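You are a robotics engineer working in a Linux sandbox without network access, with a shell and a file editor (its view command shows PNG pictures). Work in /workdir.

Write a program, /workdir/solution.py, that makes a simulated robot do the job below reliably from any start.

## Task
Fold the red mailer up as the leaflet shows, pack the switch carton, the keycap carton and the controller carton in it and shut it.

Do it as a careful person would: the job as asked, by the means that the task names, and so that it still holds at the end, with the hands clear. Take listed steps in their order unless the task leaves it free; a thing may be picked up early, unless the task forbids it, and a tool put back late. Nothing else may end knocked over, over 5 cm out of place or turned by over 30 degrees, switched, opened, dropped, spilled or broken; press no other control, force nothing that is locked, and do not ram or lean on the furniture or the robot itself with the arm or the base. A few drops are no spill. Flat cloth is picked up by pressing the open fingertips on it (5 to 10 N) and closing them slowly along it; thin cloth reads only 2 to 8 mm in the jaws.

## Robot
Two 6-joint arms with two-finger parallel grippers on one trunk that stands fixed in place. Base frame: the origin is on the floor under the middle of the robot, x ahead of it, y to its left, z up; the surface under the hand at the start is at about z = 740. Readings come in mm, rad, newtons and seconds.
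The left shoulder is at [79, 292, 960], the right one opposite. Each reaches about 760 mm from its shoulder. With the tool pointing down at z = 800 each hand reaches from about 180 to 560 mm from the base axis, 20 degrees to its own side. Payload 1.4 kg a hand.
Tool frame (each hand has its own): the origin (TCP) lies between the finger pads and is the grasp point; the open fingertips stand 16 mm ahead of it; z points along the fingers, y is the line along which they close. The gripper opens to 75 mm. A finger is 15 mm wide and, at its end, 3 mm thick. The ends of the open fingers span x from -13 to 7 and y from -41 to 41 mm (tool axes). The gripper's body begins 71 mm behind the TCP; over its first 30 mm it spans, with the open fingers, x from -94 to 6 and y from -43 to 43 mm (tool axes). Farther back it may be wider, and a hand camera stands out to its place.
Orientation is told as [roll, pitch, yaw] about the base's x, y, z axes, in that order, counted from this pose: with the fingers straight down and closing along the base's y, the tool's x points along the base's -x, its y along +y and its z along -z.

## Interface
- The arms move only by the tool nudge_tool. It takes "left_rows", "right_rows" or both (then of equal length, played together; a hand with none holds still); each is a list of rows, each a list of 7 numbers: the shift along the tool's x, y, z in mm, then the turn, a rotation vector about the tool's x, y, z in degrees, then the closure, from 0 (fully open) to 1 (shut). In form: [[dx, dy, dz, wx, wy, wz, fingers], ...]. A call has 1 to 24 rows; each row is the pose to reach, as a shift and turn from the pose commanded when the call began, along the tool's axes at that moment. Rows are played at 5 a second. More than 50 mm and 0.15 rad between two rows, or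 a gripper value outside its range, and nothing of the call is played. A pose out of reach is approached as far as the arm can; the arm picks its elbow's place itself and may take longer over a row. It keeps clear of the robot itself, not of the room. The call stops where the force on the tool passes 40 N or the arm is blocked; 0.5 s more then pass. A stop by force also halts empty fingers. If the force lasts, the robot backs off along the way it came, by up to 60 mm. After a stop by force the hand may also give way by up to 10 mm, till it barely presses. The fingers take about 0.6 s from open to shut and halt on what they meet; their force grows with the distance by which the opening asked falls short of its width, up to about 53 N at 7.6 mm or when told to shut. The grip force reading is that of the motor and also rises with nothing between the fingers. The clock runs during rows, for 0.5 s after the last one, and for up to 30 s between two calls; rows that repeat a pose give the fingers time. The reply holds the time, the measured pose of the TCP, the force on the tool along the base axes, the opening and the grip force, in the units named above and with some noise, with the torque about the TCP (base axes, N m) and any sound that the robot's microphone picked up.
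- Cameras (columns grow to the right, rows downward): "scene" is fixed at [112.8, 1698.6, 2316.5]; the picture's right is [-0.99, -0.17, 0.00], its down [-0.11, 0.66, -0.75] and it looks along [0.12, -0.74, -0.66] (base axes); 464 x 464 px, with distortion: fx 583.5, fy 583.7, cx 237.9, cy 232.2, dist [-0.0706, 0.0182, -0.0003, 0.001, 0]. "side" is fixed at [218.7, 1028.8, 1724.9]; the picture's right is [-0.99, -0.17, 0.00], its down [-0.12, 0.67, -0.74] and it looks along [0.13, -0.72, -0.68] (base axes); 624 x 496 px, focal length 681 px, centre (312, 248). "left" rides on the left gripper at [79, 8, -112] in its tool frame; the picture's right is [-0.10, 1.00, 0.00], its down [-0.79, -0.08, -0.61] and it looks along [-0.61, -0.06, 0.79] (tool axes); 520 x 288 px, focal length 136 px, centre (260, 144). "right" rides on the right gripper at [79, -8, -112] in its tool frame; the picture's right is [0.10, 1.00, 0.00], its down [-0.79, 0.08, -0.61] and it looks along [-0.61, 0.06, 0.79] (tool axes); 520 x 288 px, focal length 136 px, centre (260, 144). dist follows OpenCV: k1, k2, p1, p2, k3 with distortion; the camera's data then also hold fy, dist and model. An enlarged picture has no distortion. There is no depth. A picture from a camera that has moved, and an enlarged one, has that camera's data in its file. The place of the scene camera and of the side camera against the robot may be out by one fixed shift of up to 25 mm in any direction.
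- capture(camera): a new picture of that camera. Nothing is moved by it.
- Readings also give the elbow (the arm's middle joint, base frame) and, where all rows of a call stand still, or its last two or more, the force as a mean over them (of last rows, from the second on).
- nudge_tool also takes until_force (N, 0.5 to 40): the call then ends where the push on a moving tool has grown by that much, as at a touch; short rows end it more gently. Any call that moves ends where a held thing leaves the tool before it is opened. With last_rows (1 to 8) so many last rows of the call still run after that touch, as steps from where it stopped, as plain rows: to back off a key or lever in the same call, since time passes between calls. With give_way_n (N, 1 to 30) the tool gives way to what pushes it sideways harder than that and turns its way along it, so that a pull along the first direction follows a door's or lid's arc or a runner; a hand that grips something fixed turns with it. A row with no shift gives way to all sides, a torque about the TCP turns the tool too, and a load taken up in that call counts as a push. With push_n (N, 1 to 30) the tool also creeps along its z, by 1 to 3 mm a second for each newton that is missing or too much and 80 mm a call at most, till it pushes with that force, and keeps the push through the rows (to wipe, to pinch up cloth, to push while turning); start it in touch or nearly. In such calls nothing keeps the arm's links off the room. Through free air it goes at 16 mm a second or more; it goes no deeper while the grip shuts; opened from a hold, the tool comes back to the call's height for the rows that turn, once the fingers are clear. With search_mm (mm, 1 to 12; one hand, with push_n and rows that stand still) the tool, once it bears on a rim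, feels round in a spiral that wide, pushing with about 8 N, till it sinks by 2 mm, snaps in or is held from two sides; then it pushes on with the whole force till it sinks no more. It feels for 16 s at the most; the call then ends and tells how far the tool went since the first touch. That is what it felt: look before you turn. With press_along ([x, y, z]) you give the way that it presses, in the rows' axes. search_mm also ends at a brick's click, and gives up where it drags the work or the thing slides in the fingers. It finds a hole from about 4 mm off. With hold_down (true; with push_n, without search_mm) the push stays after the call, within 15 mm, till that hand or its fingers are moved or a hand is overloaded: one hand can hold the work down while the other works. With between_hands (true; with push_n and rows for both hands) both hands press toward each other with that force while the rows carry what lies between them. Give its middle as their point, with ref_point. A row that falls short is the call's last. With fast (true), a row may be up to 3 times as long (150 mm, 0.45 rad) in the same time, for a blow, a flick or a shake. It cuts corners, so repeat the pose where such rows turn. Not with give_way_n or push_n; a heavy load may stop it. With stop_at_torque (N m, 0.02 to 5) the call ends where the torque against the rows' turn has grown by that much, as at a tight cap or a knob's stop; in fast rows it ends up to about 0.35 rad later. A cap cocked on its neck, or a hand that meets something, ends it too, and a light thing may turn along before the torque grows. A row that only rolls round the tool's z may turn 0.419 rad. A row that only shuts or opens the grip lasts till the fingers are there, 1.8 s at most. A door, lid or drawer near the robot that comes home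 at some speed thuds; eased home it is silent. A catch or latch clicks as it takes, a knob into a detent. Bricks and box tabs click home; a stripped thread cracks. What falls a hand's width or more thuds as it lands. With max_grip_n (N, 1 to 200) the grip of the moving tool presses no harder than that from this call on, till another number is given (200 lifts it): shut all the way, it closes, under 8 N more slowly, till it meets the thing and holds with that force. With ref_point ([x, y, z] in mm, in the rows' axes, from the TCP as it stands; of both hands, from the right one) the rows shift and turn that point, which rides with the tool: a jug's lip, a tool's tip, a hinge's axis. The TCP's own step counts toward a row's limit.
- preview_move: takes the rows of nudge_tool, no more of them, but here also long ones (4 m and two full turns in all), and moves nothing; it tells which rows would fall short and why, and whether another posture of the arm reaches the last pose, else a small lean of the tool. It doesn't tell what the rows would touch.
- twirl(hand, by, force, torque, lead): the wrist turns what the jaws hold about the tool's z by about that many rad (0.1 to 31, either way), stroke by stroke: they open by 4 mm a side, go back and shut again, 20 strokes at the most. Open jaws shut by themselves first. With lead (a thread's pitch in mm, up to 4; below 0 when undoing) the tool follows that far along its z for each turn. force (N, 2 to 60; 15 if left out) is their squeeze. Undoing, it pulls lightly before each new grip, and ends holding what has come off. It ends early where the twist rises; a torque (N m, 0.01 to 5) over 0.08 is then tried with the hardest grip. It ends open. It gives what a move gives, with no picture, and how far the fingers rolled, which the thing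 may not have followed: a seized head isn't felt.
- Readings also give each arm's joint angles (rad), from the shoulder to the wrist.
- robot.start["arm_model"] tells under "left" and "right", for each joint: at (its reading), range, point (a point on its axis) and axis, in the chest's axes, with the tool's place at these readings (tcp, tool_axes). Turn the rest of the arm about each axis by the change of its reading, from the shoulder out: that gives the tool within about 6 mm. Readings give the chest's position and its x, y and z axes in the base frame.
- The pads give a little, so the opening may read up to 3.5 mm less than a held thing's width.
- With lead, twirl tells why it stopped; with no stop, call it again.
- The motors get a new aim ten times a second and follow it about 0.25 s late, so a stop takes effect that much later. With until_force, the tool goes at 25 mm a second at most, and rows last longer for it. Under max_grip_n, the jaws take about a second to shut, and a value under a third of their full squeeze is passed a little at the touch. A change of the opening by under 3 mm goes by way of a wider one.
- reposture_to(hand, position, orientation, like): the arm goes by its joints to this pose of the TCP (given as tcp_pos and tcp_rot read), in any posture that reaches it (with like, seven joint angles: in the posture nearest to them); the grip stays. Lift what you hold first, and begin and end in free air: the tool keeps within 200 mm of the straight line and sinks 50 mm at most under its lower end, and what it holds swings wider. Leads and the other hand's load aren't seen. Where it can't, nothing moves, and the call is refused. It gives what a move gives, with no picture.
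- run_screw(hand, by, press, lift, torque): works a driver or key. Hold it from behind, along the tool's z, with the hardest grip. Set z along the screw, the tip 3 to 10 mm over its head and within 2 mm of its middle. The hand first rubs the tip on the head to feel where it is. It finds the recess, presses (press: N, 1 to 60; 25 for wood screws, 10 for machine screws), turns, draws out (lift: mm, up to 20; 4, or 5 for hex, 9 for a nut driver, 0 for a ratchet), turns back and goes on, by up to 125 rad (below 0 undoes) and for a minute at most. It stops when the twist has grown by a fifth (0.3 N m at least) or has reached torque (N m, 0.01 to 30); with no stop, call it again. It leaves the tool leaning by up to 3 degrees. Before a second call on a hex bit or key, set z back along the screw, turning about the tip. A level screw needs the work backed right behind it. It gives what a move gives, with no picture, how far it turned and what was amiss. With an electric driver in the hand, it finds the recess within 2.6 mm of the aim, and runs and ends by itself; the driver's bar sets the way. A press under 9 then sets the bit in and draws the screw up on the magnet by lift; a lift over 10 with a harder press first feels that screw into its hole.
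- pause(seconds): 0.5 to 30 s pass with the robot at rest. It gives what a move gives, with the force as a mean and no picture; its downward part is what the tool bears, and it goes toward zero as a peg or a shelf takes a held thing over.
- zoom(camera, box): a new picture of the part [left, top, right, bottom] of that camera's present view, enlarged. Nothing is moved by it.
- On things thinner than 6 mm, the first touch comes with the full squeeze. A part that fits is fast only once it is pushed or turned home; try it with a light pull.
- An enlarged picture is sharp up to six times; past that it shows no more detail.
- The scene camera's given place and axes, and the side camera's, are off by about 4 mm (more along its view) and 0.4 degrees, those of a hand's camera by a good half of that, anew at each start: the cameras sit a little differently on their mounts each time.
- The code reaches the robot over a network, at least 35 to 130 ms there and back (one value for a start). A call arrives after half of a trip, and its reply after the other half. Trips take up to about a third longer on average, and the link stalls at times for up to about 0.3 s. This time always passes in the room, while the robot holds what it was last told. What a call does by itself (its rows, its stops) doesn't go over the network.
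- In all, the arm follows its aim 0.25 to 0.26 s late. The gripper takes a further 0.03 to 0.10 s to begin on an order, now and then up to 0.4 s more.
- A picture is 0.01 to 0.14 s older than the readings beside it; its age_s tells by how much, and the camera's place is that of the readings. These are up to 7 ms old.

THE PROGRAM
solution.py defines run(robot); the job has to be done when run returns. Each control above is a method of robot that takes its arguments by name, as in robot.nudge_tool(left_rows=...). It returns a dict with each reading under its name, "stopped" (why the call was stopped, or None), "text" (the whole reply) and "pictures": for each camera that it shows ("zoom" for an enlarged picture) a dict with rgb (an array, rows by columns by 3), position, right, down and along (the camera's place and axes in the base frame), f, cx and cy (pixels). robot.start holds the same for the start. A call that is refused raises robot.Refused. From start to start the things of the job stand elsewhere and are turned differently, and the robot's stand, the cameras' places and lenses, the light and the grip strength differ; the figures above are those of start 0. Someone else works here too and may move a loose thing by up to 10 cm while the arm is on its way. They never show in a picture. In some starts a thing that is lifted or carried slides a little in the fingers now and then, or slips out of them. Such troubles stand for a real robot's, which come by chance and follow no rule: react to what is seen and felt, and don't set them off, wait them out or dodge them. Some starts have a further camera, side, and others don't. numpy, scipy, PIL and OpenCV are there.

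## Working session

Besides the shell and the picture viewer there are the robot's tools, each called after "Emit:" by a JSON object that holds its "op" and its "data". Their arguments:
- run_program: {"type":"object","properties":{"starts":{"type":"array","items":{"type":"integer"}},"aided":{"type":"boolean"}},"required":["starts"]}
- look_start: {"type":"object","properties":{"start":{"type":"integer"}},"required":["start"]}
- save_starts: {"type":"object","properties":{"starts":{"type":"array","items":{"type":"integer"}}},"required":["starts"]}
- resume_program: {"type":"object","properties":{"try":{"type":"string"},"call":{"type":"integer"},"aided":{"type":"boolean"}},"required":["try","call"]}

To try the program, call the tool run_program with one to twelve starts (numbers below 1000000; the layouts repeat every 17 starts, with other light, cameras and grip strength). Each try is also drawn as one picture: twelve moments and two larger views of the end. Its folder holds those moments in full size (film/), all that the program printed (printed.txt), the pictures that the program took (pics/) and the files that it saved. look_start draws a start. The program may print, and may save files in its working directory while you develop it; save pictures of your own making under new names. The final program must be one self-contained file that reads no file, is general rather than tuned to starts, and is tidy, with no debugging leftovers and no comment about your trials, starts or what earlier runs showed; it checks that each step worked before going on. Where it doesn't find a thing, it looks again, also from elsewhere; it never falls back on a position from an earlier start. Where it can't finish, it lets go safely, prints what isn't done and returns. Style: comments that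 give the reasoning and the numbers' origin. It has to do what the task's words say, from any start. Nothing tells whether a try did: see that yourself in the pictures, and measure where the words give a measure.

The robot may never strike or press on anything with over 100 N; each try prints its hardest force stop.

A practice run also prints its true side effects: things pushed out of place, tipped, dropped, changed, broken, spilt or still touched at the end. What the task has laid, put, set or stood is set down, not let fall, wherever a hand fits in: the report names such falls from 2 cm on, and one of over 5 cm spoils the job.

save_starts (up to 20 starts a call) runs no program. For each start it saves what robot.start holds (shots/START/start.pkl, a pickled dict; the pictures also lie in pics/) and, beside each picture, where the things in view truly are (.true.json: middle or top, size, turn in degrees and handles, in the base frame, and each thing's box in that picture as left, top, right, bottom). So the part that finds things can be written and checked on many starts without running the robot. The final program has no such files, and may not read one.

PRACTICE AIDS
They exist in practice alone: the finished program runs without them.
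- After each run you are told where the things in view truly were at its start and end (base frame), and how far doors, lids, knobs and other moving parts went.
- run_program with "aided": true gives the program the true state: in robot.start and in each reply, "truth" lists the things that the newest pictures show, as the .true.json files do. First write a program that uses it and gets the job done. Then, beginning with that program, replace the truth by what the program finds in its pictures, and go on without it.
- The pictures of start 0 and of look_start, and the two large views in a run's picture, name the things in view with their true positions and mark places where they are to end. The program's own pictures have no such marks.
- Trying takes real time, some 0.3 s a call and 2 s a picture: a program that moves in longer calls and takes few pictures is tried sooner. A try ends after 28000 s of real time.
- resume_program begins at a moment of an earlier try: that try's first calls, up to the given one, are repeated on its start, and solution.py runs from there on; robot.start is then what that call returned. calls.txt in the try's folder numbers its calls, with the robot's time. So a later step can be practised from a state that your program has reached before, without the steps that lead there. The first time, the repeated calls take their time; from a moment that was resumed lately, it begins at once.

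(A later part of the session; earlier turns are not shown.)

```bash
cd /workdir; cat src/e_cal.py; echo -----; cat dev/x.py; echo -----; cat dev/e13.py; echo ----; cat dev/e21.py
```

```text
# ------------------------------------------------------------------------------------- calibration
# The readings are off by some millimetres and degrees, and folding needs about a millimetre. The
# flat blank is a large target of known shape: seen from several postures it gives each arm's errors.

# (u, x, z) of the fingertips and (lean, pitch, yaw): postures like those of the work itself.
CALIBRATION_VIEWS = (((150, 300, 110), (10, 0, 20)), ((140, 270, 80), (30, 0, 90)), ((150, 390, 70), (35, 17, 90)),
                     ((190, 440, 110), (60, 0, 80)), ((170, 410, 60), (52, 26, 0)), ((170, 380, 70), (40, 0, -55)),
                     ((150, 470, 80), (8, 28, -10)), ((240, 380, 150), (10, 15, 0)))
ANYWHERE = on_table(360, 0, 0), {}, 200, 180      # a search for the flat blank over all that the hands reach
FINGER_CORNERS = np.array([[7.3, -38.6, 13], [7.3, 38.6, 13]])      # the open fingers' topmost points in a picture


def centre_camera(rig, hand):
    """Correct the camera's place on the hand by where it sees the open fingertips."""
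    arm, shot = rig.arm[hand], rig.shot(hand, [205, 105, 315, 165])
    red = cv2.GaussianBlur(shot.rgb[..., 0], (0, 0), 1)     # table and card are both bright in red

    def expected(shift):
        return shot.pixel(apply(inv(arm.camera), FINGER_CORNERS + shift))

    seen = []
    for x, y in expected(ZERO).astype(int):
        left, top = max(0, x - 45), max(0, y - 45)
        window = red[top:y + 60, left:x + 45]
        dark = window < (np.median(window[:12]) + np.percentile(window[-30:], 15)) / 2
        count, labels, sizes, _ = cv2.connectedComponentsWithStats(dark.astype('u1'))
        if count < 2:
            return False
        rows, columns = np.nonzero(labels == 1 + sizes[1:, cv2.CC_STAT_AREA].argmax())
        seen.append([left + columns[rows <= rows.min() + 3].mean(), top + rows.min() - 0.5])
    fit = least_squares(lambda shift: (expected(shift) - seen).ravel(), ZERO)
    if np.abs(fit.x).max() > 8 or np.abs(fit.fun).max() > 4:
        return False
    arm.camera = pose(-fit.x) @ arm.camera
    return True


# The arm's readings and weight torques, the camera's pose against the blank, and what turns an error
# of that pose into multiples of its spread.
View = namedtuple('View', 'hand q torque camera weight')


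def view_blank(rig, hand):
    """See the flat blank where it was last seen or else anywhere before the robot. None if it fails."""
    arm, shot = rig.arm[hand], rig.shot(hand)
    read = shot.camera
    for search in ((rig.box, {}, 30, 8), ANYWHERE):
        shot.camera = read
        guess = search_box([shot], *search)
        fit = fit_edges([shot], guess, {}, {}, (0.01, 1e-5), (30, 0.1), (24, 16, 12, 8, 5, 3, 2, 2, 2))
        shot.camera = fit.cameras[0]
        if fit.points > 60 and fit.scatter < 0.3 and mismatch([shot], fit.box, {}) < 0.04:
            rig.box = guess
            # On top of the fit's own spread, an arm repeats itself to 0.5 mm and 0.002 rad.
            covariance = fit.covariance[3:, 3:] + np.diag(np.repeat([0.5, 0.002], 3) ** 2)
            return View(hand, arm.q, arm.weight_torque(arm.q), inv(fit.box) @ shot.camera,
                        np.linalg.inv(np.linalg.cholesky(covariance)))
    return None


def solve_errors(rig, views):
    """Fit both arms' errors and the blank's pose to the views; tell how far each view is off."""
    count = len(ERROR_MEAN)

    def unpack(x):
        errors = {hand: ERROR_MEAN + ERROR_SPREAD * x[i * count:(i + 1) * count] for i, hand in enumerate(HANDS)}
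        return errors, rig.box @ pose([*x[-3:-1], 0], rz(x[-1]))

    def misses(x):
        errors, box = unpack(x)
        cameras = [rig.arm[v.hand].pose_with(errors[v.hand], v.q, v.torque) @ rig.arm[v.hand].camera for v in views]
        return np.concatenate([x[:-3]] + [view.weight @ difference(inv(box @ view.camera) @ camera, np.eye(4))
                                          for view, camera in zip(views, cameras)])

    fit = least_squares(misses, np.zeros(2 * count + 3), method='lm', ftol=1e-3)
    return (*unpack(fit.x), np.linalg.norm(fit.fun[2 * count:].reshape(-1, 6), axis=1))


def calibrate(rig):
    """Find the flat blank and, from it, the errors of both arms."""
    views, centred = [], set()
    rig.box = search_box([rig.shot(hand) for hand in HANDS], *ANYWHERE)
    rig.mirror(Way((200, 300, 190), held(), gap=FULL_GAP), frame=AHEAD)
    for place, attitude in CALIBRATION_VIEWS:
        way = Way(place, held(*attitude))
        rig.move_both({hand: [way._replace(gap=0 if hand in centred else FULL_GAP), way] for hand in HANDS}, AHEAD)
        centred |= {hand for hand in HANDS if hand not in centred and centre_camera(rig, hand)}
        views += filter(None, [view_blank(rig, hand) for hand in HANDS])
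    # Views that disagree with the rest are dropped one by one.
    while len(centred) == 2 and all(sum(view.hand == hand for view in views) >= 6 for hand in HANDS):
        errors, box, off = solve_errors(rig, views)
        if off.max() < 5:
            rig.box = box
            for hand, arm in rig.arm.items():
                arm.errors = errors[hand]
                arm.aim = arm.true_pose(arm.q_aim)
            return
        views.pop(off.argmax())
    raise Trouble('the flat mailer was not seen well enough')


-----
R0=np.array([[0,-1,0],[-1,0,0],[0,0,-1.]])
SIDE={'right':1,'left':-1}; OTHER={'right':'left','left':'right'}
def held(lean=0,pitch=0,yaw=0):
    """Right hand's attitude in the box frame. lean: top outward, pitch: top toward the robot, yaw: fin inward."""
    return ry(lean)@rx(pitch)@rz(yaw)@R0
def W(g,h,p,R,F=(0,0,0),pt=TIP,*more):
    if more and np.isscalar(more[-1]): return (*W(g,h,p,R,F,pt,*more[:-1]),more[-1])
    """more: further (force, tool point) pairs"""
    M=g.B[:3,:3]@np.diag([SIDE[h],1,1.]); Y=np.diag([1,SIDE[h],1.]); R=M@R@Y
    w=sum(np.r_[M@f,np.cross(R@Y@(np.array(at)-TIP),M@f)] for f,at in((F,pt),*more))
    return pose(g.B[:3,3]+M@p-R@Y@pt,R),w
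def loc(g,h): return apply(inv(g.B),g.arm[h].tip())*[SIDE[h],1,1]
def felt(g,h): return g.B[:3,:3].T@g.arm[h].felt()*[SIDE[h],1,1]
def st(g,h,*a): log(*a,loc(g,h),'F',felt(g,h),g.angles())
def go(g,h,*ws,**k): return g.go(h,*[W(g,h,*w) for w in ws],**k)
def both(g,h,a,b,**k):
    P={h:[W(g,h,*w) for w in a],OTHER[h]:[W(g,OTHER[h],*w) for w in b]}
    return g.both(P['left'],P['right'],**k)
def press(p,R,N=22): return [(np.add(p,[0,0,25]),R),(np.add(p,[0,0,5]),R),(p,R,(0,0,-N))]
def look(g,h,free={},tag=''):
    a=g.arm[h]; pic=g.snap(h); C=a.true()@a.cam
    rec(kind='look',pic=dict(pic),C=C,B=g.B,fold=dict(g.fold),truth=dict(g.truth),fresh=g.fresh)
    g.B,g.fold,q=fit_box([(pic,C)],g.B,g.fold,free)
    log('look',tag,g.B[:2,3],np.degrees(logrot(g.B[:3,:3]))[2],{n:round(g.fold[n]) for n in free},q['n'],q['share'],q['res'],'T:',g.angles())
    if q['n']: cv2.imwrite('look%03d.png'%g.calls,overlay(pic,q['cams'][0],g.B,g.fold))
def peek(g,p=(0,0,40),half=170,cam='side'): g.zoom_at(cam,g.at(*p),half)
def on_panel(g,name,p,**ang): return apply(panel_poses({**g.fold,**ang})[name],p)
def lifted(T,z): return pose(T[:3,3]+[0,0,z],T[:3,:3])
def drag(g,B1,P=(175,-15,3),R=None,N=3):
    R=held(15,15,0) if R is None else R
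    both(g,'right',press(P,R,N),press(P,R,N))
    B0=g.B; paths={h:[] for h in HANDS}; prev={h:W(g,h,P,R)[0][:3,3] for h in HANDS}
    for s in np.linspace(0,1,11)[1:]:
        g.B=blend(B0,B1,s)
        for h in HANDS:
            T=W(g,h,P,R)[0]; paths[h].append((T,np.r_[.55*N*unit(T[:3,3]-prev[h])+[0,0,-N],0,0,0])); prev[h]=T[:3,3]
    for h in HANDS: paths[h].append(paths[h][-1])
    g.both(paths['left'],paths['right'])
    up=[(P,R),(np.add(P,[0,0,30]),R)]; both(g,'right',up,up)
def front_edge(g,u,th,R,N,T,c,r=109.4,z=3):
    p=on_panel(g,'front',(u,-r,z),front=th); t=np.radians(th)
    return (p,R,(0,N*np.cos(t)+T*np.sin(t),-N*np.sin(t)+T*np.cos(t)),c)
O=np.zeros(3)
END=np.array([[x,y,16.] for x in(-4,6) for y in(-2.2,2.2)])
def sole(R): return END[(END@R[2]).argmin()]
def land(p,R,N=1,pt=None,top=25,side=(0,0)):
    """Down to a touch: the finger's lowest corner ends at height p[2], pt over p."""
    pt=sole(R) if pt is None else np.array(pt,float); p=np.add(p,[0,0,R[2]@(pt-sole(R))])
    return [(p+[0,0,z],R,O,pt) for z in(top,13,7,3.5)]+[(p,R,(0,0,-min(N,2)),pt),(p,R,(*side,-N),pt)]
def press(p,R,N=19,side=(0,0)): return land(p,R,N,side=side)
VIEW=((170,-120,110),held(10,0,25))
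def home(g,*hs,x=325,y=170,z=110):
    """Viewing pose, fixed in the robot's frame."""
    B=g.B; g.B=pose([x,0,TABLE],rz(-90)); P={h:g.line(h,W(g,h,(y,0,z),held(10,0,25))) for h in hs or HANDS}; g.B=B; g.play(P)
HINGE=np.array([0,-51.5,1.5])
def tipped(f): return pose(HINGE-rx(f)@HINGE,rx(f))
def show(g,f,**fold):
    """dry run only: check the present hand poses against this state of the box"""
    if 'clear' in globals():
        B=g.B; old=g.fold; g.B=B@tipped(f); g.fold={**old,**fold}; g.play({h:[(a.aim,a.push)] for h,a in g.arm.items()}); g.B=B; g.fold=old
def together(g,h,pairs,**k):
    """Both hands through pairs of waypoints, in step."""
    o=OTHER[h]; P={h:[],o:[]}; last={}
    for pair in pairs:
        Ws={n:W(g,n,*w) for n,w in zip((h,o),pair)}; seg={}
        for n in P:
            pre=len(g.line(n,*last[n])) if n in last else 0; last.setdefault(n,[]).append(Ws[n]); seg[n]=g.line(n,*last[n])[pre:]
        m=max(map(len,seg.values()))
        for n in P: P[n]+=[seg[n][int(np.ceil((i+1)*len(seg[n])/m))-1] for i in range(m)]
    return g.play(P,**k)
-----
def run(robot):
    g=restore(robot); g.fold={}
    hold=held(30,0,90); c=(6,0,13); O=np.zeros(3)
    def P(b,R,N,c=c,r=196,T=None):
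        lid=np.interp(b,[0,14,25],[0,10,9]); p=on_panel(g,'wingR',(103,r,3),back=b,lid=lid); d=unit((p-[0,51.5,0])*[0,1,1])
        T=np.interp(b,[0,14,25],[0,2,1.5]) if T is None else T; return (p,R,-N*d+T*np.array([0,-d[2],d[1]])+[-.3*N*d[1],0,0],c)
    R=held(8,18,-10)
    both(g,'right',[((105,205,40),R,O,c),((105,205,9),R,O,c),((105,203,3),R,(0,0,-1),c)],press((5,-20,3),hold,18))
    peek(g,(0,120,40),200)
    go(g,'right',((103,196,3),R,(-.5,-2,-1),c),((103,196,3),R,(-1.2,-4.5,-1),c),*[P(b,held(8,max(18,b+14),-10),4.5) for b in (0,1,2,4,6,8,10,12,14,16,18,21,24,27,31,35,39)]); st(g,'right','pass1')
    p=P(39,R,0)[0]; go(g,'right',(p+[5,15,10],held(8,45,-10),O,c),((106,215,60),R,O,c),((105,208,8),R,O,c)); st(g,'right','off')
    c2=(6,0,2)
    go(g,'right',((103,196,19),R,(-1,-3,0),c2),*[P(b,R,4,c2) for b in(10,14,18,24,30,38,46)]); st(g,'right','46')
    go(g,'right',*[P(b,held(15,10,-10),N,c2) for b,N in((54,3),(62,2),(70,1),(78,0),(86,0),(94,0))]); st(g,'right','94')
    peek(g,(0,50,80),200)
    R=held(15,10,-10)
    go(g,'right',*[P(b,R,0,c2,r,0) for b,r in((80,196),(65,199),(50,204),(35,210))]); st(g,'right','off')
    go(g,'left',((5,-20,40),hold),((142,15,40),held(35,-5)),*press((142,15,3),held(35,-5),18)); st(g,'left','hold')
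    g.save('back2')
    go(g,'right',*[P(b,R,N,c2,196,T) for b,N,T in((40,2,.3),(50,2,.5),(60,2,.8),(70,1,1),(80,0,1.2),(90,0,1.5))],*[P(b,held(20,0,0),0,(6,0,15),184) for b in(100,110,120,130,140,144)]); st(g,'right','140')
    peek(g,(0,0,80),200)
    g.call('pause',seconds=20)
    go(g,'right',*[P(b,held(20,0,0),0,(6,0,15),184,0) for b in(130,115,100,85,70,60)]); st(g,'right','off')
    peek(g,(0,0,80),200); g.save('back3')
----
def run(robot):
    g=restore(robot); h='right'; b0=g.fold['back']; w0=g.fold['wingR']+8; log(g.fold)
    e=np.radians(40); z=np.array([-np.cos(e),-np.sin(e),0]); R=axes(z,[0,0,1])
    if R[1,0]>0: R=axes(z,[0,0,-1])
    def K(f,b,out=0,N=0,w=w0):
        P=tipped(f)@panel_poses(dict(back=b,lid=g.fold['lid'],wingR=w))['wingR']
        return (apply(P,[110,170,1.5]-out*z),P[:3,:3]@R,N*P[:3,1],O)
    pin=held(35,22,90); at=(40,-72,3)
    go(g,h,((230,0,160),held(25,5,60)),K(0,b0,90),grip=.4)
    both(g,h,[K(0,b0,50),K(0,b0,20),K(0,b0),K(0,b0)],[((100,-90,70),pin)]+press(at,pin,15))
    go(g,h,K(0,b0),K(0,b0),grip=1,max_grip_n=25); peek(g,(0,30,80),200); st(g,h,'pinch',g.r[h+'_gripper_width'],g.r[h+'_grip_force'])
    go(g,h,*[K(f,b0-(b0-55)*f/55,0,3*min(1,f/13)) for f in(5,13,20,30,40,48,55)]); show(g,55,front=55,back=55); peek(g,(0,0,100),200); st(g,h,'55')
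    g.call('pause',seconds=4)
    go(g,h,*[K(f,b,0,N) for f,b,N in((45,58,2),(35,61,1),(25,63,0))])
    go(g,'left',(at,pin,(0,0,-2)),(np.add(at,[0,0,5]),pin),(np.add(at,[10,0,45]),pin),((120,-90,90),pin)); st(g,h,'unpinned')
    g.B=g.B@pose([0,-21,0]); go(g,h,K(12,64),K(0,65),K(0,65)); go(g,h,K(0,65),K(0,65),grip=.4,max_grip_n=200); go(g,h,K(0,65,40),K(0,65,90),((230,0,160),held(25,5,60)))
    for k in HANDS: g.arm[k].grip=1
    home(g); g.fold.update(front=24,back=65); peek(g,(0,0,40),200)
    for k in HANDS: look(g,k,dict(front=12,back=12,lid=5,wingR=8))
    g.save('tilted')
```

```bash
cd /workdir; cat dev/steps.py; echo -----; cat dev/side.py
```

```text
def looks(g,hs=HANDS,**free):
    home(g)
    for h in hs: look(g,h,free,h[0])
def pin_down(p,R,N=19,side=(0,0)): return [(np.add(p,[25,-10,105]),R),(np.add(p,[8,-4,45]),R)]+press(p,R,N,side)
def pin_up(p,R): return [(p,R,(0,0,-2),sole(R)),(np.add(p,[0,0,8]),R),(np.add(p,[8,-4,45]),R),(np.add(p,[25,-10,105]),R)]
def fold_front(g,h='right'):
    u=27; pin=((28,22,3),held(22,6,90)); f0=g.fold['front']; c=np.array([1,-2.2,16.])
    def P(th,M,N=0,gap=0):
        pitch=np.interp(th,[35,70,95,125],[28,18,20,45]); R=held(43,pitch,90)
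        t=np.radians(th); er=np.array([0,-np.cos(t),np.sin(t)]); et=np.array([0,np.sin(t),np.cos(t)])
        # the finger's face is steeper than the wall by this much; then it bears on the wall's edge
        wedge=max(0,90-pitch+14-th); s=np.radians(wedge); lever=58 if wedge>2 else 43
        tip=HINGE+[u,0,0]+58*er-(1.5+gap)*et-14*(np.cos(s)*er+np.sin(s)*et)
        return (tip,R,M/lever*et-N*er,c),lever,et
    p=P(f0,0)[0]
    both(g,h,[(p[0]+[50,-20,80],*p[1:])]*10+[(p[0]+[8,-16,14],*p[1:]),(p[0]+[0,-9,0],*p[1:])],pin_down(*pin,24))
    for ths in((f0,f0+10,f0+20,f0+30),(65,75),(85,),(95,),(105,),(117,),(129,),(141,)):
        ws=[P(th,270*min(1,(th-f0)/30),np.interp(th,[25,55,75],[2,1.5,0]))[0] for th in ths]
        both(g,h,ws,[(*pin,(0,-3,-24),sole(pin[1]))]); w,lever,et=P(ths[-1],0)
        peek(g,(0,-30,30),120); st(g,h,ths[-1],'err',g.B[:3,:3].T@g.err(h),'M',felt(g,h)@et*lever)
    show(g,0,front=140); g.call('pause',seconds=20)
    both(g,h,[P(th,M)[0] for th,M in((130,200),(115,130),(100,60),(85,0),(72,0))]+[((u+45,-100,110),held(30,15,90))],[(*pin,(0,0,-20),sole(pin[1]))]*9+pin_up(*pin)); g.fold['front']=82
def wing_pinch(g,h,e=40):
    z=np.array([-np.cos(np.radians(e)),-np.sin(np.radians(e)),0]); R=axes(z,[0,0,1])
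    if R[1,0]>0: R=axes(z,[0,0,-1])
    w=g.fold.get('wing'+h[0].upper(),0); l0=g.fold['lid']
    def K(f,b,out=0,N=0,T=0,lid=None):
        P=tipped(f)@panel_poses(dict(back=b,lid=l0 if lid is None else lid,wingR=w))['wingR']
        return (apply(P,[110,170,1.5]-out*z),P[:3,:3]@R,N*P[:3,1]+T*P[:3,2],O)
    return K
def fold_back(g,h='right'):
    pin=((142,5,3),held(35,0,0)); b0=g.fold['back']; c=(1,0,16)
    def P(b,T,out=0):
        t=np.radians(b); R=rx(np.interp(b,[75,110,140],[-5,12,22]))@held(62,0,90)
        p=on_panel(g,'lid',(92,172,-2.5),back=b,lid=g.fold['lid']+T*2.5)
        return (p+[out,0,0],R,T*np.array([0,-np.sin(t),np.cos(t)]),c)
    both(g,h,[((230,20,130),held(45,5,60)),P(b0-6,0,65),P(b0-6,0)],pin_down(*pin,18))
    go(g,h,*[P(b,2.6*(b-b0)/(140-b0)) for b in np.linspace(b0,142,8)]); show(g,0,back=140,lid=6)
    peek(g,(0,0,80),200); st(g,h,'back140'); g.call('pause',seconds=20)
    go(g,h,*[P(b,max(0,(b-82)/25)) for b in(130,115,100,85,72)],P(72,0,65),((230,0,150),held(25,5,50))); g.fold['back']=82
    go(g,OTHER[h],*pin_up(*pin))
def fold_ears(g,h):
    pin=((25,12,3),held(25,17,90)); R=held(40,0,-62); s='R' if h=='right' else 'L'
    for k,(wall,sv) in enumerate((('b',1),('f',-1))):
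        def P(a,F,r=34,z=13):
            t=np.radians(a); n=np.array([np.sin(t),sv*np.cos(t),0])
            return (np.array([90+r*np.cos(t),sv*(53-r*np.sin(t)),z])+n*5,held(40,np.interp(a,[40,120],[0,18]) if sv>0 else 0,-62),-F*n)
        way=[((185,sv*40,90),R),((160,sv*70,35),R),P(-18,0,38)]
        if k==0: both(g,h,way,pin_down(*pin,19))
        else: go(g,h,*way)
        go(g,h,*[P(a,2.2) for a in(10,30,50,70,90,110,125,141)]); show(g,0,**{wall+'ear'+s:140})
        g.call('pause',seconds=12)
        go(g,h,*[P(a,F) for a,F in((125,1.4),(105,.6),(85,0),(60,0))],((150,sv*25,30),R)); g.fold[wall+'ear'+s]=80
    both(g,h,[((185,-30,100),R)],pin_up(*pin))
-----
PIN=((34,-5,3),held(30,17,90))
def rep(g,h,tag): g.zoom(h,[160,60,360,200]); st(g,h,tag)
def square(g,h):
    R=held(35,20,90)
    def F(th,M):
        t=np.radians(th); er=np.array([0,-np.cos(t),np.sin(t)]); et=np.array([0,np.sin(t),np.cos(t)])
        return (HINGE+[50,0,0]+44*er-1.5*et,R,M/44*et,(1,-2.2,16))
    both(g,h,[((100,-100,90),R),F(58,0)],pin_down(*PIN,20))
    go(g,h,F(75,40),F(85,110),F(92,130)); peek(g); st(g,h,'front')
    def P(b,T,out=0):
        t=np.radians(b); R=rx(np.interp(b,[75,110,140],[-5,12,22]))@held(62,0,90)
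        return (on_panel(g,'lid',(92,172,-2.5),back=b,lid=g.fold['lid']+T*2.5)+[out,0,0],R,T*np.array([0,-np.sin(t),np.cos(t)]),(1,0,16))
    go(g,h,F(70,0),((120,-100,80),R),((230,20,110),held(50,5,80)),P(62,0,65),P(62,0),P(75,.4),P(85,.9),P(93,1)); show(g,0,back=90); peek(g); st(g,h,'back')
    go(g,h,P(72,0),P(72,0,65),((230,0,110),held(25,5,50))); g.fold.update(front=82,back=82); peek(g); st(g,h,'squared')
def lift_side(g,h):
    R=held(-8,0,0); c=(1,2.4,14); v=-20
    def E(z,N,D=0):
        p=np.array([93+np.sqrt(121**2-z*z),v,2+z]); d=unit((p-[93,0,1.5])*[1,0,1])
        return (p,R,-N*d+min(1.1,z/35)*np.array([-d[2],0,d[0]])-[0,0,D],c)
    for k in range(4):
        go(g,h,((228,v,50),R),*land((220,v,0),R,1,pt=c,top=20),E(0,2,2),E(0,5,2))
        go(g,h,E(0,5,1),*[E(z,5) for z in(0,1.5,4,8,16,24)]); st(g,h,'caught')
        if np.linalg.norm(g.err(h))<14: break
    go(g,h,*[E(z,N) for z,N in((34,4.5),(45,4.5),(58,4),(70,3.3),(82,2.5),(92,1.5),(100,1))]); rep(g,h,'50')
    go(g,h,((225,-22,85),held(20,8,0)),((240,-8,25),held(55,26,0)),((225,-8,12),held(55,26,0))); rep(g,h,'off')
def roll_side(g,h):
    s=h[0].upper(); v=-8; R=held(55,26,0)
    def A(th,r=44):
        t=np.radians(th); n=np.array([-np.sin(t),0,np.cos(t)]); return (np.array([93+r*np.cos(t),v,1.5+r*np.sin(t)])-3.5*n,R,2*n-.7*np.array([n[2],0,-n[0]]))
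    go(g,h,((180,v,30),R,(-.7,0,.5)),((155,v,36),R,(-1,0,.3)),A(50),A(65),A(80),A(88)); show(g,0,**{'outer'+s:90}); pass
    def J(U,L,Fu):
        U=np.array([U[0],v,U[1]]); L=np.array([L[0],v,L[1]]); d=U-L; w=np.linalg.norm(d); Fl=max(0,(90+np.cross(U-[93,0,1.5],Fu)[1])/L[2])
        return (U,held(np.degrees(np.arctan2(d[2],-d[0])),26,0),Fu,(1,w/2,16),((-Fl,0,0),(1,-w/2,16)),w)
    def K(phi,zl,r=42):
        t=np.radians(phi); n=np.array([-np.cos(t),0,-np.sin(t)]); top=np.array([np.interp(phi,[0,90,180],[93,86,86]),np.interp(phi,[0,90,180],[66,60,60])])
        return J(top+r*np.array([-np.sin(t),np.cos(t)])-np.interp(phi,[45,150],[3.5,1.5])*n[::2],(95,zl),2.6*n)
    go(g,h,J((96,102),(130,50),(-1,0,0)),J((80,101),(113,48),(-1.5,0,-.5)),K(45,42)); pass
    go(g,h,K(70,42),K(90,42)); pass
    go(g,h,K(110,40),K(130,32)); pass
    pass
    R=held(0,26,0); p=(82,v+6,13)
    go(g,h,K(150,25),(p,R,(-1,0,-4),TIP,25),(p,R,(-1,0,-1.5),TIP,25)); rep(g,h,'low')
    p=(89.6,v+6,14)
    go(g,h,*[(p,R)]*5,grip=1,max_grip_n=20); rep(g,h,'shut'); log(g.r[h+'_gripper_width'],g.r[h+'_grip_force'])
    for D,lean in((10,0),(20,-4),(24,-8),(0,0)):
        go(g,h,(p,held(lean,26,0),(0,0,-D))); rep(g,h,D); log(g.r[h+'_gripper_width'],g.r[h+'_grip_force'])
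    go(g,h,(p,R),grip=.65,max_grip_n=200); rep(g,h,'open'); go(g,h,((89.6,v-22,80),R)); g.fold.update({k+s:90 for k in('outer','top','inner')})
    g.arm[h].grip=1
def seat(g,h):
    R=held(10,14,90); p=np.array([89.5,-6,62.])
    go(g,h,((100,-30,105),R),*land(p,R,4,pt=TIP,top=22),(p,R,(0,0,-8)),(p,R,(0,0,-8))); rep(g,h,8)
    go(g,h,(p,R),((89,-12,80),R),((130,-50,110),R)); rep(g,h,'off')
GRAB=(np.array([55,-54,38.]),held(30,4,90))
def grab_front(g,o):
    p,R=GRAB
    go(g,o,(p+[35,-8,75],R,O,TIP,34),(p+[10,-2,28],R),(p,R)); go(g,o,*[(p,R)]*4,grip=1,max_grip_n=30); st(g,o,'grab',g.r[o+'_gripper_width'])
def release_front(g,o):
    p,R=GRAB
    go(g,o,(p,R),(p,R,O,TIP,30),(p+[10,-2,28],R),(p+[35,-8,75],R),max_grip_n=200); g.arm[o].grip=1
def under_flap(g,h):
    p,R=GRAB; T=pose([150,0,5])@pose(O,ry(7))@pose([-150,0,0]); S=held(55,26,0); v=-8
    both(g,h,[((255,v,50),S),((245,v,15),S)],[(apply(T,p),T[:3,:3]@R)]); peek(g,(0,0,40),230); st(g,h,'tilted')
    go(g,h,((195,v,9),S))
    both(g,h,[((190,v,20),S)],[(p+[0,0,3],R),(p,R,(0,0,-3)),(p+[0,1,0],held(30,0,90),(0,0,-14))]); peek(g,(0,0,40),230); st(g,h,'down')
```

```bash
cd /workdir; cat tools/mk.sh tools/hooks.py tools/trace.py tools/tail.py tools/dry.py tools/off.py tools/x1.py
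```

```text
#!/bin/bash
# mk.sh [experiment.py [run:state]] ; no argument: the final program
cd /workdir
if [ -z "$1" ]; then cat src/*.py > solution.py; else
cat src/*.py tools/hooks.py tools/trace.py tools/$1 tools/tail.py > solution.py
if [ -n "$2" ]; then f=$(ls runs/$(printf %03d $((10#${2%%:*})))_*/st_${2##*:}.pkl); echo "STATE='$(base64 -w0 $f)'" >> solution.py; fi; fi
python3 -m py_compile solution.py


# ======================================================================== development hooks
import base64, pickle, traceback, time, functools
DEV = dict(calls=0, truth={}, fresh=[], record=True, depth=0)
def log(*a):
    with open('log.txt','a') as f: print(*[np.round(x,1).tolist() if isinstance(x,np.ndarray) else (round(float(x),2) if isinstance(x,float) else x) for x in a],file=f)
def rec(**k):
    with open('rec.pkl','ab') as f: pickle.dump(k,f)
LONG={'front wall':'front','back wall':'back','tuck flap':'tuck'}
for _w in HANDS:
    for _a,_b in(('outer wall','outer'),('wall top','top'),('inner wall','inner'),('front ear','front ear'),('back ear','back ear'),('lid wing','wing')): LONG[_w+' '+_a]=_w+' '+_b
def short(n): return n if ' ' not in n else ''.join(w[0] for w in n.split())
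def true_fold(): return {LONG.get(k,k):e['now'] for k,e in DEV['truth'].items() if 'now' in e}
def angles(fresh=True):
    m=DEV['truth'].get('red mailer')
    if m is None: return ''
    return ' '.join('%s=%.0f'%(short(LONG.get(k,k)),e['now']) for k,e in sorted(DEV['truth'].items()) if 'now' in e and abs(e['now'])>.5 and (k in DEV['fresh'] or not fresh))+' | %d %d y%d t%s'%(*m['centre'][:2],m['yaw'],m.get('tilt'))
_read=Rig.read
def read(s,r):
    for e in r.get('truth',[]): DEV['truth'][e['name'].replace('red mailer ','')]=e
    if 'truth' in r: DEV['fresh']=[e['name'].replace('red mailer ','') for e in r['truth']]
    return _read(s,r)
Rig.read=read
_call=Rig.call
def call(s,control,**k):
    DEV['calls']+=1; r=_call(s,control,**k)
    if control not in('capture','zoom'):
        extra=[l for l in r['text'].split('\n') if l and not l.startswith(('left_','right_','chest','t:','stops so far')) and 'joints allow' not in l]
        if r['stopped'] or extra: log('  !! call',DEV['calls'],r['stopped'],extra)
        if control=='nudge_tool': rec(kind='move',call=DEV['calls'],r={k:v for k,v in r.items() if k not in('pictures','text')},true={h:a.true_pose() for h,a in s.arm.items()},box=s.box)
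    else: DEV['pic']=r['pictures'][k['camera'] if control=='capture' else 'zoom']
    return r
Rig.call=call
_shot=Rig.shot
def shot(s,hand,box=None):
    o=_shot(s,hand,box)
    if DEV['record']: rec(kind='shot',call=DEV['calls'],hand=hand,pic=dict(DEV['pic']),camera=o.camera,q=s.arm[hand].q,box=s.box,fold=dict(s.fold),truth=dict(DEV['truth']),fresh=DEV['fresh'],tag=DEV.get('tag'),cartons=dict(s.cartons))
    return o
Rig.shot=shot
def save(rig,name):
    st={k:v for k,v in rig.__dict__.items() if k not in('robot','reply')}
    st['arm']={h:{k:(v.__dict__ if k=='chain' else v) for k,v in a.__dict__.items()} for h,a in rig.arm.items()}
    pickle.dump((st,{k:DEV[k] for k in('calls','truth','fixed')}),open('st_%s.pkl'%name,'wb')); log('== saved',name,'call',DEV['calls'],'t',rig.reply['t'])
def restore(robot):
    st,d=pickle.loads(base64.b64decode(STATE)); DEV.update(d)
    for h,d in st['arm'].items():
        a=Arm.__new__(Arm); a.__dict__.update(d); a.chain=Chain.__new__(Chain); a.chain.__dict__.update(d['chain']); st['arm'][h]=a
    rig=Rig.__new__(Rig); rig.__dict__.update(st); rig.robot=robot; rig.read(robot.start); return rig
_init=Rig.__init__
def init(s,robot):
    DEV['fixed']={c:{**p,'rgb':np.zeros(p['rgb'].shape[:2]+(0,))} for c,p in robot.start['pictures'].items() if c not in HANDS}; _init(s,robot)
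Rig.__init__=init
def peek(rig,p=(0,0,40),half=170):
    cam='side' if 'side' in DEV['fixed'] else 'scene'; pic=DEV['fixed'][cam]; X=apply(inv(camera_pose(pic))@rig.box,p)
    x,y=X[:2]/X[2]*pic['f']+[pic['cx'],pic['cy']]; w=half/X[2]*pic['f']; H,W=pic['rgb'].shape[:2]
    rig.call('zoom',camera=cam,box=[float(b) for b in(max(0,x-w),max(0,y-w),min(W,x+w),min(H,y+w))])
def loc(rig,h): return apply(inv(rig.box),rig.arm[h].tip())*[SIDE[h],1,1]
def st(rig,h,*a): log('   ',*a,h[0],loc(rig,h),'off',rig.box[:3,:3].T@rig.off_aim(h)*[SIDE[h],1,1],'w',rig.width(h),angles())
def overlay(shot,box,fold):
    im=np.ascontiguousarray(shot.rgb[...,::-1].astype('u1')); im=cv2.resize(im,None,fx=2,fy=2,interpolation=cv2.INTER_CUBIC)
    for T,p in zip(seen_faces(inv(shot.camera)@box,fold),PANELS.values()):
        X=apply(T,p.outline)
        if X[:,2].min()>10: cv2.polylines(im,[np.round((shot.pixel(X)*2+.5)*16).astype('i4')],True,(0,255,0),1,cv2.LINE_AA,4)
    return im
def traced(name,after=None):
    f=globals()[name]
    @functools.wraps(f)
    def g(rig,*a,**k):
        t=rig.reply['t']; c=DEV['calls']; old=DEV.get('tag'); DEV['tag']=name; txt=' '.join(str(x) for x in a if isinstance(x,(str,int,float)))
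        try: r=f(rig,*a,**k)
        except Trouble as e: log('XX',name,txt,'call',DEV['calls'],repr(e)[:150]); raise
        finally: DEV['tag']=old
        extra=after(rig,r,*a) if after else ''
        log('%s %s [c%d-%d t%.0f+%.0f]'%(name,txt,c,DEV['calls'],t,rig.reply['t']-t),extra or ''); return r
    globals()[name]=g
def true_box():
    m=DEV['truth'].get('red mailer'); return None if m is None else on_table(*m['centre'][:2],m['yaw'])
def box_err(rig):
    B=true_box(); return '' if B is None else 'err %.1f %.1f %.1f'%(*(rig.box-B)[:2,3],wrapped(yaw_of(rig.box)-yaw_of(B)))
_solve=solve_errors
def solve_errors(rig,views):
    o=_solve(rig,views); log('  solve',len(views),o[2]); return o
_centre=centre_camera
def centre_camera(rig,hand):
    c=rig.arm[hand].camera; o=_centre(rig,hand); log('  centre',hand,o,(rig.arm[hand].camera-c)[:3,3]); return o
_blank=view_blank
def view_blank(rig,hand):
    o=_blank(rig,hand)
    if o is None: log('  no blank',hand,DEV['calls'])
    return o
traced('calibrate',lambda rig,r:box_err(rig))

_run=run
def run(robot):
    t0=time.time()
    try: _run(robot)
    except Exception as e: log('EXC',repr(e)[:200],[(f.name,f.lineno) for f in traceback.extract_tb(e.__traceback__)])
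    log('real time',time.time()-t0,'cpu',time.process_time())
"""Perfect tracking with clearance notes. import and call fake(start)."""
from off import *
use('hooks.py')
os.makedirs('/tmp/dry',exist_ok=True); os.chdir('/tmp/dry')
def hand_points(open_=0.):
    s=np.array([0,6,12,17,24,32,40,48,54,60,64,68,70]); back=np.interp(s,[0,17,32,48,60,68],[-4,-18,-30,-46,-67,-92]); th=np.interp(s,[0,13,29,49,70],[2.2,4.8,8.3,17.5,26])
    F=[];T=[]
    for si,b,t in zip(s,back,th):
        for x in np.linspace(b,6,6):
            for y in(open_/2,open_/2+t):
                for sg in(-1,1): (T if si<15 else F).append([x,sg*y,16-si])
    rails=[[x,y,z] for x in np.linspace(-94,6,7) for y in np.linspace(-43,43,7) for z in(-71,-94)]
    return [('tip',np.array(T),0),('fin',np.array(F),0),('rail',np.array(rails),0),('motor',np.array([[-44,0,z] for z in(-100,-120,-140,-160)]),30),
      ('cam',np.array([[x,0,-122] for x in(20,45,70)]),7),('cam',np.array([[88,0,-122]]),19)]
def arm_points(a,T,open_=0.):
    q,e=a.chain.inverse(T,a.q_aim); F,J,P=a.chain.forward(q); ax=J[3:,4]
    out=[(n,apply(T,p),r) for n,p,r in hand_points(open_)]
    out+=[('m5',np.array([P[4]+ax*k for k in(40,20,0,-22)]),32),('wrist',np.array([P[3],(P[3]+P[4])/2]),38),('fore',np.linspace(P[3],P[2],8),32)]
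    return out,q
def poly_dist(Y,pl):
    a=pl; b=np.roll(pl,-1,0); t=b-a; D=Y[:,None,:2]-a; s=np.clip((D*t).sum(2)/((t*t).sum(1)+1e-9),0,1)
    d=np.linalg.norm(D-s[...,None]*t,axis=2).min(1)
    cr=((a[:,1]>Y[:,1:2])!=(b[:,1]>Y[:,1:2]))&(D[...,0]<t[:,0]*D[...,1]/(t[:,1]+1e-12))
    return np.hypot(np.where(cr.sum(1)%2,0,d),Y[:,2]-1.5)-1.5
PL={n:p.outline[:,:2] for n,p in PANELS.items()}
LINK=('m5','wrist','fore')
OPT=dict(card=True,quiet=False,notes=[],skip=())
def play(s,paths,**kw):
    n=max(len(p) for p in paths.values()); worst={}; PP={k:inv(s.box@P) for k,P in panel_poses(s.fold).items()}
    def note(k,d,lim,i):
        if d<lim and d<worst.get(k,(1e9,))[0] and not any(x in k for x in OPT['skip']): worst[k]=(d,i)
    A={h:arm_points(s.arm[h],s.arm[h].aim,s.arm[h].gap)[0] for h in HANDS}
    C={h:arm_points(s.arm[h],s.arm[h].command)[0] for h in HANDS}
    for i in range(n):
        for h,p in paths.items():
            a=s.arm[h]; row=p[min(i,len(p)-1)]; a.gap=row.gap
            try: a.plan(row.pose,row.load)
            except Trouble: print('   UNREACHABLE',h,i,apply(row.pose,TIP).round()); raise
            a.q=a.q_aim; C[h],qc=arm_points(a,a.command)
            note(h[0]+'.STRAIN',-np.degrees(np.abs(qc-a.q).max()),-11.5,i)
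            m=np.degrees(np.minimum(qc-a.chain.low,a.chain.high-qc)); note('%s.j%d'%(h[0],m.argmin()+1),m.min(),6,i)
            A[h]=arm_points(a,row.pose,a.gap)[0]
            for part,X,r in A[h]:
                if part!='tip' and OPT['card']:
                    for k,I in PP.items(): note('%s.%s-%s'%(h[0],part,short(k)),poly_dist(apply(I,X),PL[k]).min()-r,3 if part=='fin' else 8,i)
                for k,T in (s.cartons.items() if OPT.get('cartons',True) else ()):
                    D=np.maximum(np.abs(apply(inv(T),X)-[0,0,9])-[40,20,10],0); note('%s.%s-%s'%(h[0],part,k),np.linalg.norm(D,axis=1).min()-r,8,i)
                note('%s.%s-table'%(h[0],part),X[:,2].min()-r-TABLE,-.7 if part=='tip' else 4,i)
                D=np.maximum(np.abs(X[:,[0,2]]-[0,823])-[160,27],0); note('%s.%s-shelf'%(h[0],part),np.linalg.norm(D,axis=1).min()-r,10,i)
            for part,X,r in C[h]:
                D=np.maximum(np.abs(X[:,[0,2]]-[0,800])-[160,50],0); note('CMD %s.%s-shelf'%(h[0],part),np.linalg.norm(D,axis=1).min()-r,15,i)
                D=np.c_[X[:,0]-60,np.abs(X[:,1])-300,np.maximum(X[:,2]-1000,0)]; note('CMD %s.%s-shoulder'%(h[0],part),np.linalg.norm(D,axis=1).min()-r,75,i)
        for (p,X,r),(_,X2,_) in zip(A['left'],C['left']):
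            for (q,Y,t),(_,Y2,_) in zip(A['right'],C['right']):
                note('hands',np.linalg.norm(X[:,None]-Y,axis=2).min()-r-t,12,i)
                if (p in LINK and q in LINK+('motor','rail')) or (q in LINK and p in('motor','rail')):
                    note('LINKS '+p+'/'+q,np.linalg.norm(X2[:,None]-Y2,axis=2).min()-r-t,(10 if 'rail' in(p,q) else 25),i)
    s.reply['t']+=n*.2+.6*np.ceil(n/24)
    if worst:
        f=sys._getframe(1)
        while os.path.basename(f.f_code.co_filename) in('b_arm.py','dry.py'): f=f.f_back
        msg='   %s:%d [%d rows] '%(f.f_code.co_name,f.f_lineno,n)+', '.join('%s %.0f@%d'%(k,*v) for k,v in worst.items()); OPT['notes'].append(msg)
        if not OPT['quiet']: print(msg)
Rig.play=play
def wait(s,t): s.reply['t']+=t
Rig.wait=wait
class FakeRobot:
    class Refused(Exception): pass
def fake(n=3):
    r=FakeRobot(); r.start=pickle.load(open('/workdir/shots/%d/start.pkl'%n,'rb')); rig=Rig(r); rig.reply=dict(rig.reply)
    t=pickle.load(open('/workdir/dev/truth.pkl','rb'))[n]; m=t['red mailer']; rig.box=on_table(*m['centre'][:2],m['yaw']); rig.truth=t
    return rig
def state(path,n=3):
    global STATE
    STATE=base64.b64encode(open('/workdir/runs/'+path,'rb').read()); r=FakeRobot(); r.start=pickle.load(open('/workdir/shots/%d/start.pkl'%n,'rb')); r.start={'text':''}; rig=restore(r); rig.reply={'t':0}; return rig
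import sys,glob,os,pickle
sys.path.insert(0,'/workdir/dev')
from mont import mont
def use(*fs):
    g=sys._getframe(1).f_globals
    for f in sorted(glob.glob('/workdir/src/*.py'))+['/workdir/tools/'+f for f in fs]: exec(compile(open(f).read(),f,'exec'),g)
def rundir(n=None):
    return sorted(glob.glob('/workdir/runs/*'))[-1] if n is None else glob.glob('/workdir/runs/%03d_*'%n)[0]
def recs(n=None,kind=None):
    out=[]
    with open(rundir(n)+'/rec.pkl','rb') as f:
        while True:
            try: out.append(pickle.load(f))
            except EOFError: return [r for r in out if kind in(None,r['kind'])]
def load(d,kind=None):
    out=[]
    with open((glob.glob('/workdir/runs/'+d+'*') or [d])[0]+'/rec.pkl' if not os.path.exists('/workdir/runs/'+d) else '/workdir/runs/'+d+'/rec.pkl','rb') as f:
        while True:
            try: out.append(pickle.load(f))
            except EOFError: return [r for r in out if kind in(None,r['kind'])]
def run(robot):
    rig=Rig(robot); calibrate(rig); save(rig,'cal')
    DEV['tag']='survey'
    for place,att in SURVEY_VIEWS:
        way=Way(place,held(*att),gap=0); rig.mirror(way,way,frame=AHEAD)
        for h in HANDS: rig.shot(h)
    DEV['tag']='close'; rng=np.random.default_rng(1)
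    for k in SIZES:
        e=DEV['truth'][k+' carton']; c=on_table(*(e['centre'][:2]+rng.uniform(-8,8,2)),e['yaw']-90+rng.uniform(-3,3)); h='left' if c[1,3]>0 else 'right'
        o=choose_grip(rig,h,c,(0,12,25,37),(0,7,-7,13,-13))
        if o is None: log('no grip',k); continue
        f,p,l=o; way=grip_on(p,l,60,FULL_GAP); rig.move(h,way,way,frame=f); DEV['tag']='close '+k
        rig.shot(h); rig.shot(h,[190,45,330,165])
        rig.move(h,Way((330,400,120),held(0,10,0)),frame=AHEAD)
```

```bash
cd /workdir; cat dev/lid.py; echo -----; cat dev/e28_shut.py; ls dev | tr '\n' ' '; grep -n "def axes" -A4 dev/*.py | head -8; grep -n "def line" -A14 dev/*.py | head -30
```

```text
def flat_grip(e):
    z=np.array([-np.cos(np.radians(e)),-np.sin(np.radians(e)),0]); R=axes(z,[0,0,1])
    return z,R if R[1,0]<0 else axes(z,[0,0,-1])
def sym(g,*ws,**k): return both(g,'right',ws,ws,**k)
def jaws(g,hs,v,N,n=4):
    return g.play({h:[(g.arm[h].aim,g.arm[h].push)]*n for h in hs},{h:v for h in hs},max_grip_n=N)
def rp(g,tag): peek(g,(0,0,90),130); log(tag,loc(g,'left'),felt(g,'left'),g.r['left_gripper_width'],g.r['right_gripper_width']); st(g,'right','   ')
def wing(g,w,out=0,D=0,e=28,**fold):
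    z,R=flat_grip(e); P=panel_poses({**g.fold,'wingR':w,**fold})['wingR']; return (apply(P,[113,172,1.5]-out*z),P[:3,:3]@R,(0,0,-D),TIP)
def fold_tuck(g,h,top=93,e=22,hold=2):
    z,R=flat_grip(e); o=OTHER[h]
    def K(t,lid=0,out=0,F=0):
        P=panel_poses({**g.fold,'tuck':t,'lid':lid})['tuck']
        return (apply(P,[57,234,1.5]-out*z),P[:3,:3]@R,(0,F,0),TIP)
    both(g,h,[((200,20,190),held(40,0,60),O,TIP,45),K(0,0,75),K(0,0,35),K(0)],[((200,10,160),held(35,0,60),O,TIP,45),wing(g,0,55),wing(g,0,25),wing(g,0)]); jaws(g,HANDS,1,40); rp(g,'pinched')
    ts=np.linspace(0,top,7)[1:]; lids=-6*(ts/top)**2
    together(g,h,[(K(t,l,0,min(1,t/20)),wing(g,0,0,3,lid=l)) for t,l in zip(ts,lids)]); show(g,0,tuck=top,lid=-6); rp(g,'tuck top')
    if hold: g.call('pause',seconds=hold)
    t=top*.56
    together(g,h,[(K((top+t)/2,-3),wing(g,0,0,3,lid=-3)),(K(t),wing(g,0,0,3))]); g.fold['tuck']=t
    go(g,h,(*K(t),22),K(t,0,35),K(t,0,75),(*wing(g,5,55),45),wing(g,5,25),wing(g,5)); jaws(g,[h],1,30); rp(g,'both wings')
def carry(g,alpha=54,N=6):
    b0=g.fold['back']
    sym(g,*[wing(g,w,0,2) for w in(20,40,60,78,91)]); g.fold.update(wingR=90,wingL=90); show(g,0)
    def C(a,out=0,D=3,F=1):
        s=(97-a)/(97-alpha); b=b0+(89-b0)*min(1,2*s); p,R,_,pt=wing(g,91,out,D,28+max(0,97-a-23),back=b,lid=180-a-b)
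        return (p,R,(0,-F,-D),pt)
    sym(g,*[C(a) for a in(90,82,75)]); rp(g,75)
    jaws(g,HANDS,1,N,2)
    sym(g,*[C(a) for a in(70,65,60,alpha)]); g.fold.update(back=89,lid=91-alpha); show(g,0); rp(g,alpha)
    return C
def vee(g,a,t,N=2,up=0,r=37,r1=27,u=15,lean=58,more=0):
    P=panel_poses({**g.fold,'lid':180-g.fold['back']-a,'tuck':t}); A=apply(P['lid'],[u,209.6-r1,0]); B=apply(P['tuck'],[u,209.6+r,0])
    d=A-B; w=np.linalg.norm(d); R=rx(np.degrees(np.arctan2(d[2],d[1]))); n=R[:,2]
    return ((A+B)/2+up*n+more/2*-R[:,1],R@held(lean,0,90),-N*n,(4,0,16),w+more)
def ridge(g,a,D,up=0,t=55):
    p,R,_,pt,w=vee(g,a,t,0,0,r=18,r1=12,lean=np.interp(a,[35,60],[40,58]))
    return (p+[0,0,up],R,(0,0,-D),pt,w)
-----
def run(robot):
    g=restore(robot); h='left'; pin=((90,-20,62),held(22,12,0))
    def V(a,t,up=0,more=0,M=170):
        r=np.interp(t,[55,118],[40,33]); r1=np.interp(t,[50,110],[25,31])
        p,R,_,pt,w=vee(g,a,t,0,0,r=r,r1=r1,u=5,lean=np.interp(t/2-a,[-30,10],[58,40]),more=more)
        N2=163*np.clip((t-52)/41,0,1)/r; e=np.radians(t-a); b=np.radians(a); N1=max(0,M-N2*(r+99.6*np.cos(np.radians(t))))/(99.6-r1)
        return (p+[0,0,up],R,(0,N2*np.sin(e)-N1*np.sin(b),-N2*np.cos(e)-N1*np.cos(b)),pt,w)
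    def S(a,pitch,w,N,up=0):
        b=np.radians(a); return (on_panel(g,'lid',(5,209.6-31,0),lid=90-a)+[0,0,up],rx(pitch)@held(40,0,90),(0,-N*np.sin(b),-N*np.cos(b)),(4,-w/2,16),w)
    go(g,h,V(45,55,5,-20,0),V(45,55,2,M=60),V(45,55,M=100),V(45,65),V(45,80),V(45,95),V(45,107),V(45,118)); rp(g,118); g.save('vee')
    go(g,h,V(40,118,M=260),V(35,118,M=260),V(31,118,M=260)); rp(g,31)
    go(g,h,V(27,116,M=260),V(22,112,M=260)); rp(g,22); g.save('in')
    go(g,h,S(21,20,48,4),S(19,5,60,5)); rp(g,'open')
    go(g,h,S(10,3,60,7),S(0,0,60,8),S(-2,0,60,9)); rp(g,'shut'); g.call('pause',seconds=3)
    go(g,h,S(0,0,60,0),S(0,0,60,0,15),S(0,0,60,0,50)); go(g,'right',*pin_up(*pin)); home(g); rp(g,'free'); g.call('pause',seconds=10); rp(g,'free')
a10.py a11.py a12.py a13.py a2.py a3.py a4.py a5.py a6.py a7.py a8.py a9.py arm.py b1.py b2.py b3.py b4.py b5.py c1.py c2.py clr.py d.sh dry.py e1.py e10.py e11.py e12.py e13.py e14.py e15.py e16.py e17.py e18.py e19.py e2.py e20.py e21.py e22.py e23.py e24.py e25.py e26.py e27.py e28_shut.py e3.py e4.py e5.py e6.py e7.py e8.py e9.py fit.py kin.py lid.py m.sh mk.sh model.py mont.py off.py rob.py side.py steps.py t.py tail.py truth.pkl v.sh x.py dev/kin.py:20:def axes(z,y):
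dev/kin.py-21-    z=unit(z); y=unit(np.asarray(y,float)-z*np.dot(y,z)); return np.c_[np.cross(y,z),y,z]
dev/kin.py-22-JOINTS=[0,1,3,4,5,6]
dev/kin.py-23-class Chain:
dev/kin.py-24-    def __init__(s,m,chest):
dev/arm.py:90:    def line(s,h,*Ts,mm=35,rad=.11):
dev/arm.py-91-        out=[]; A,F=s.arm[h].aim,s.arm[h].push; w0=75*(1-s.arm[h].grip)
dev/arm.py-92-        for B in Ts:
dev/arm.py-93-            B,G,*w=B if isinstance(B,tuple) else (B,np.zeros(6)); w=w[0] if w else None; dF=np.linalg.norm((G-F)*[1,1,.6,.005,.005,.005])
dev/arm.py-94-            d=gap(A,B); n=int(max(1,np.ceil(np.linalg.norm(d[:3])/mm+dF/3),np.ceil(np.linalg.norm(d[3:])/rad+dF/4)))
dev/arm.py-95-            if w is not None: n=max(n,int(np.ceil(abs(w-w0)/12)))
dev/arm.py-96-            out+=[(blend(A,B,k),F+(G-F)*k,None if w is None else w0+(w-w0)*k) for k in np.arange(1,n+1)/n]; A,F=B,G; w0=w0 if w is None else w
dev/arm.py-97-        return out
dev/arm.py-98-    def go(s,h,*Ts,grip=None,mm=35,**kw):
dev/arm.py-99-        return s.play({h:s.line(h,*Ts,mm=mm)},{} if grip is None else {h:grip},**kw)
dev/arm.py-100-    def both(s,L,R,mm=35,grips={},**k):
dev/arm.py-101-        return s.play({'left':s.line('left',*L,mm=mm),'right':s.line('right',*R,mm=mm)},grips,**k)
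dev/arm.py-102-    def err(s,h): return s.arm[h].tip()-apply(s.arm[h].aim,TIP)
dev/arm.py-103-    def force(s,h): return np.array(s.r[h+'_force'])
dev/arm.py-104-    def snap(s,cam): return s.call('capture',camera=cam)['pictures'][cam]
--
dev/rob.py:38:    def line(s,h,*Ts,mm=30,rad=.12):
dev/rob.py-39-        out=[]; A=s.cmd[h]
dev/rob.py-40-        for B in Ts:
dev/rob.py-41-            n=int(max(1,np.ceil(np.linalg.norm(B[:3,3]-A[:3,3])/mm),np.ceil(np.linalg.norm(logrot(A[:3,:3].T@B[:3,:3]))/rad)))
dev/rob.py-42-            out+=[blend(A,B,(i+1)/n) for i in range(n)]; A=B
dev/rob.py-43-        return out
dev/rob.py-44-    def go(s,h,*Ts,grip=None,mm=30,**kw):
dev/rob.py-45-        return s.play({h:s.line(h,*Ts,mm=mm)},{} if grip is None else {h:grip},**kw)
dev/rob.py-46-    def err(s,h):
dev/rob.py-47-        A=s.read(h);B=s.cmd[h]; return np.r_[A[:3,3]-B[:3,3],np.degrees(logrot(A[:3,:3]@B[:3,:3].T))]
dev/rob.py-48-    def zoom_at(s,cam,pic,P,half):
dev/rob.py-49-        d=np.asarray(P,float)-pic['position']; z=d@pic['along']
dev/rob.py-50-        x=d@pic['right']/z*pic['f']+pic['cx']; y=d@pic['down']/z*pic['f']+pic['cy']; w=half/z*pic['f']
dev/rob.py-51-        H,W=pic['rgb'].shape[:2]
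```

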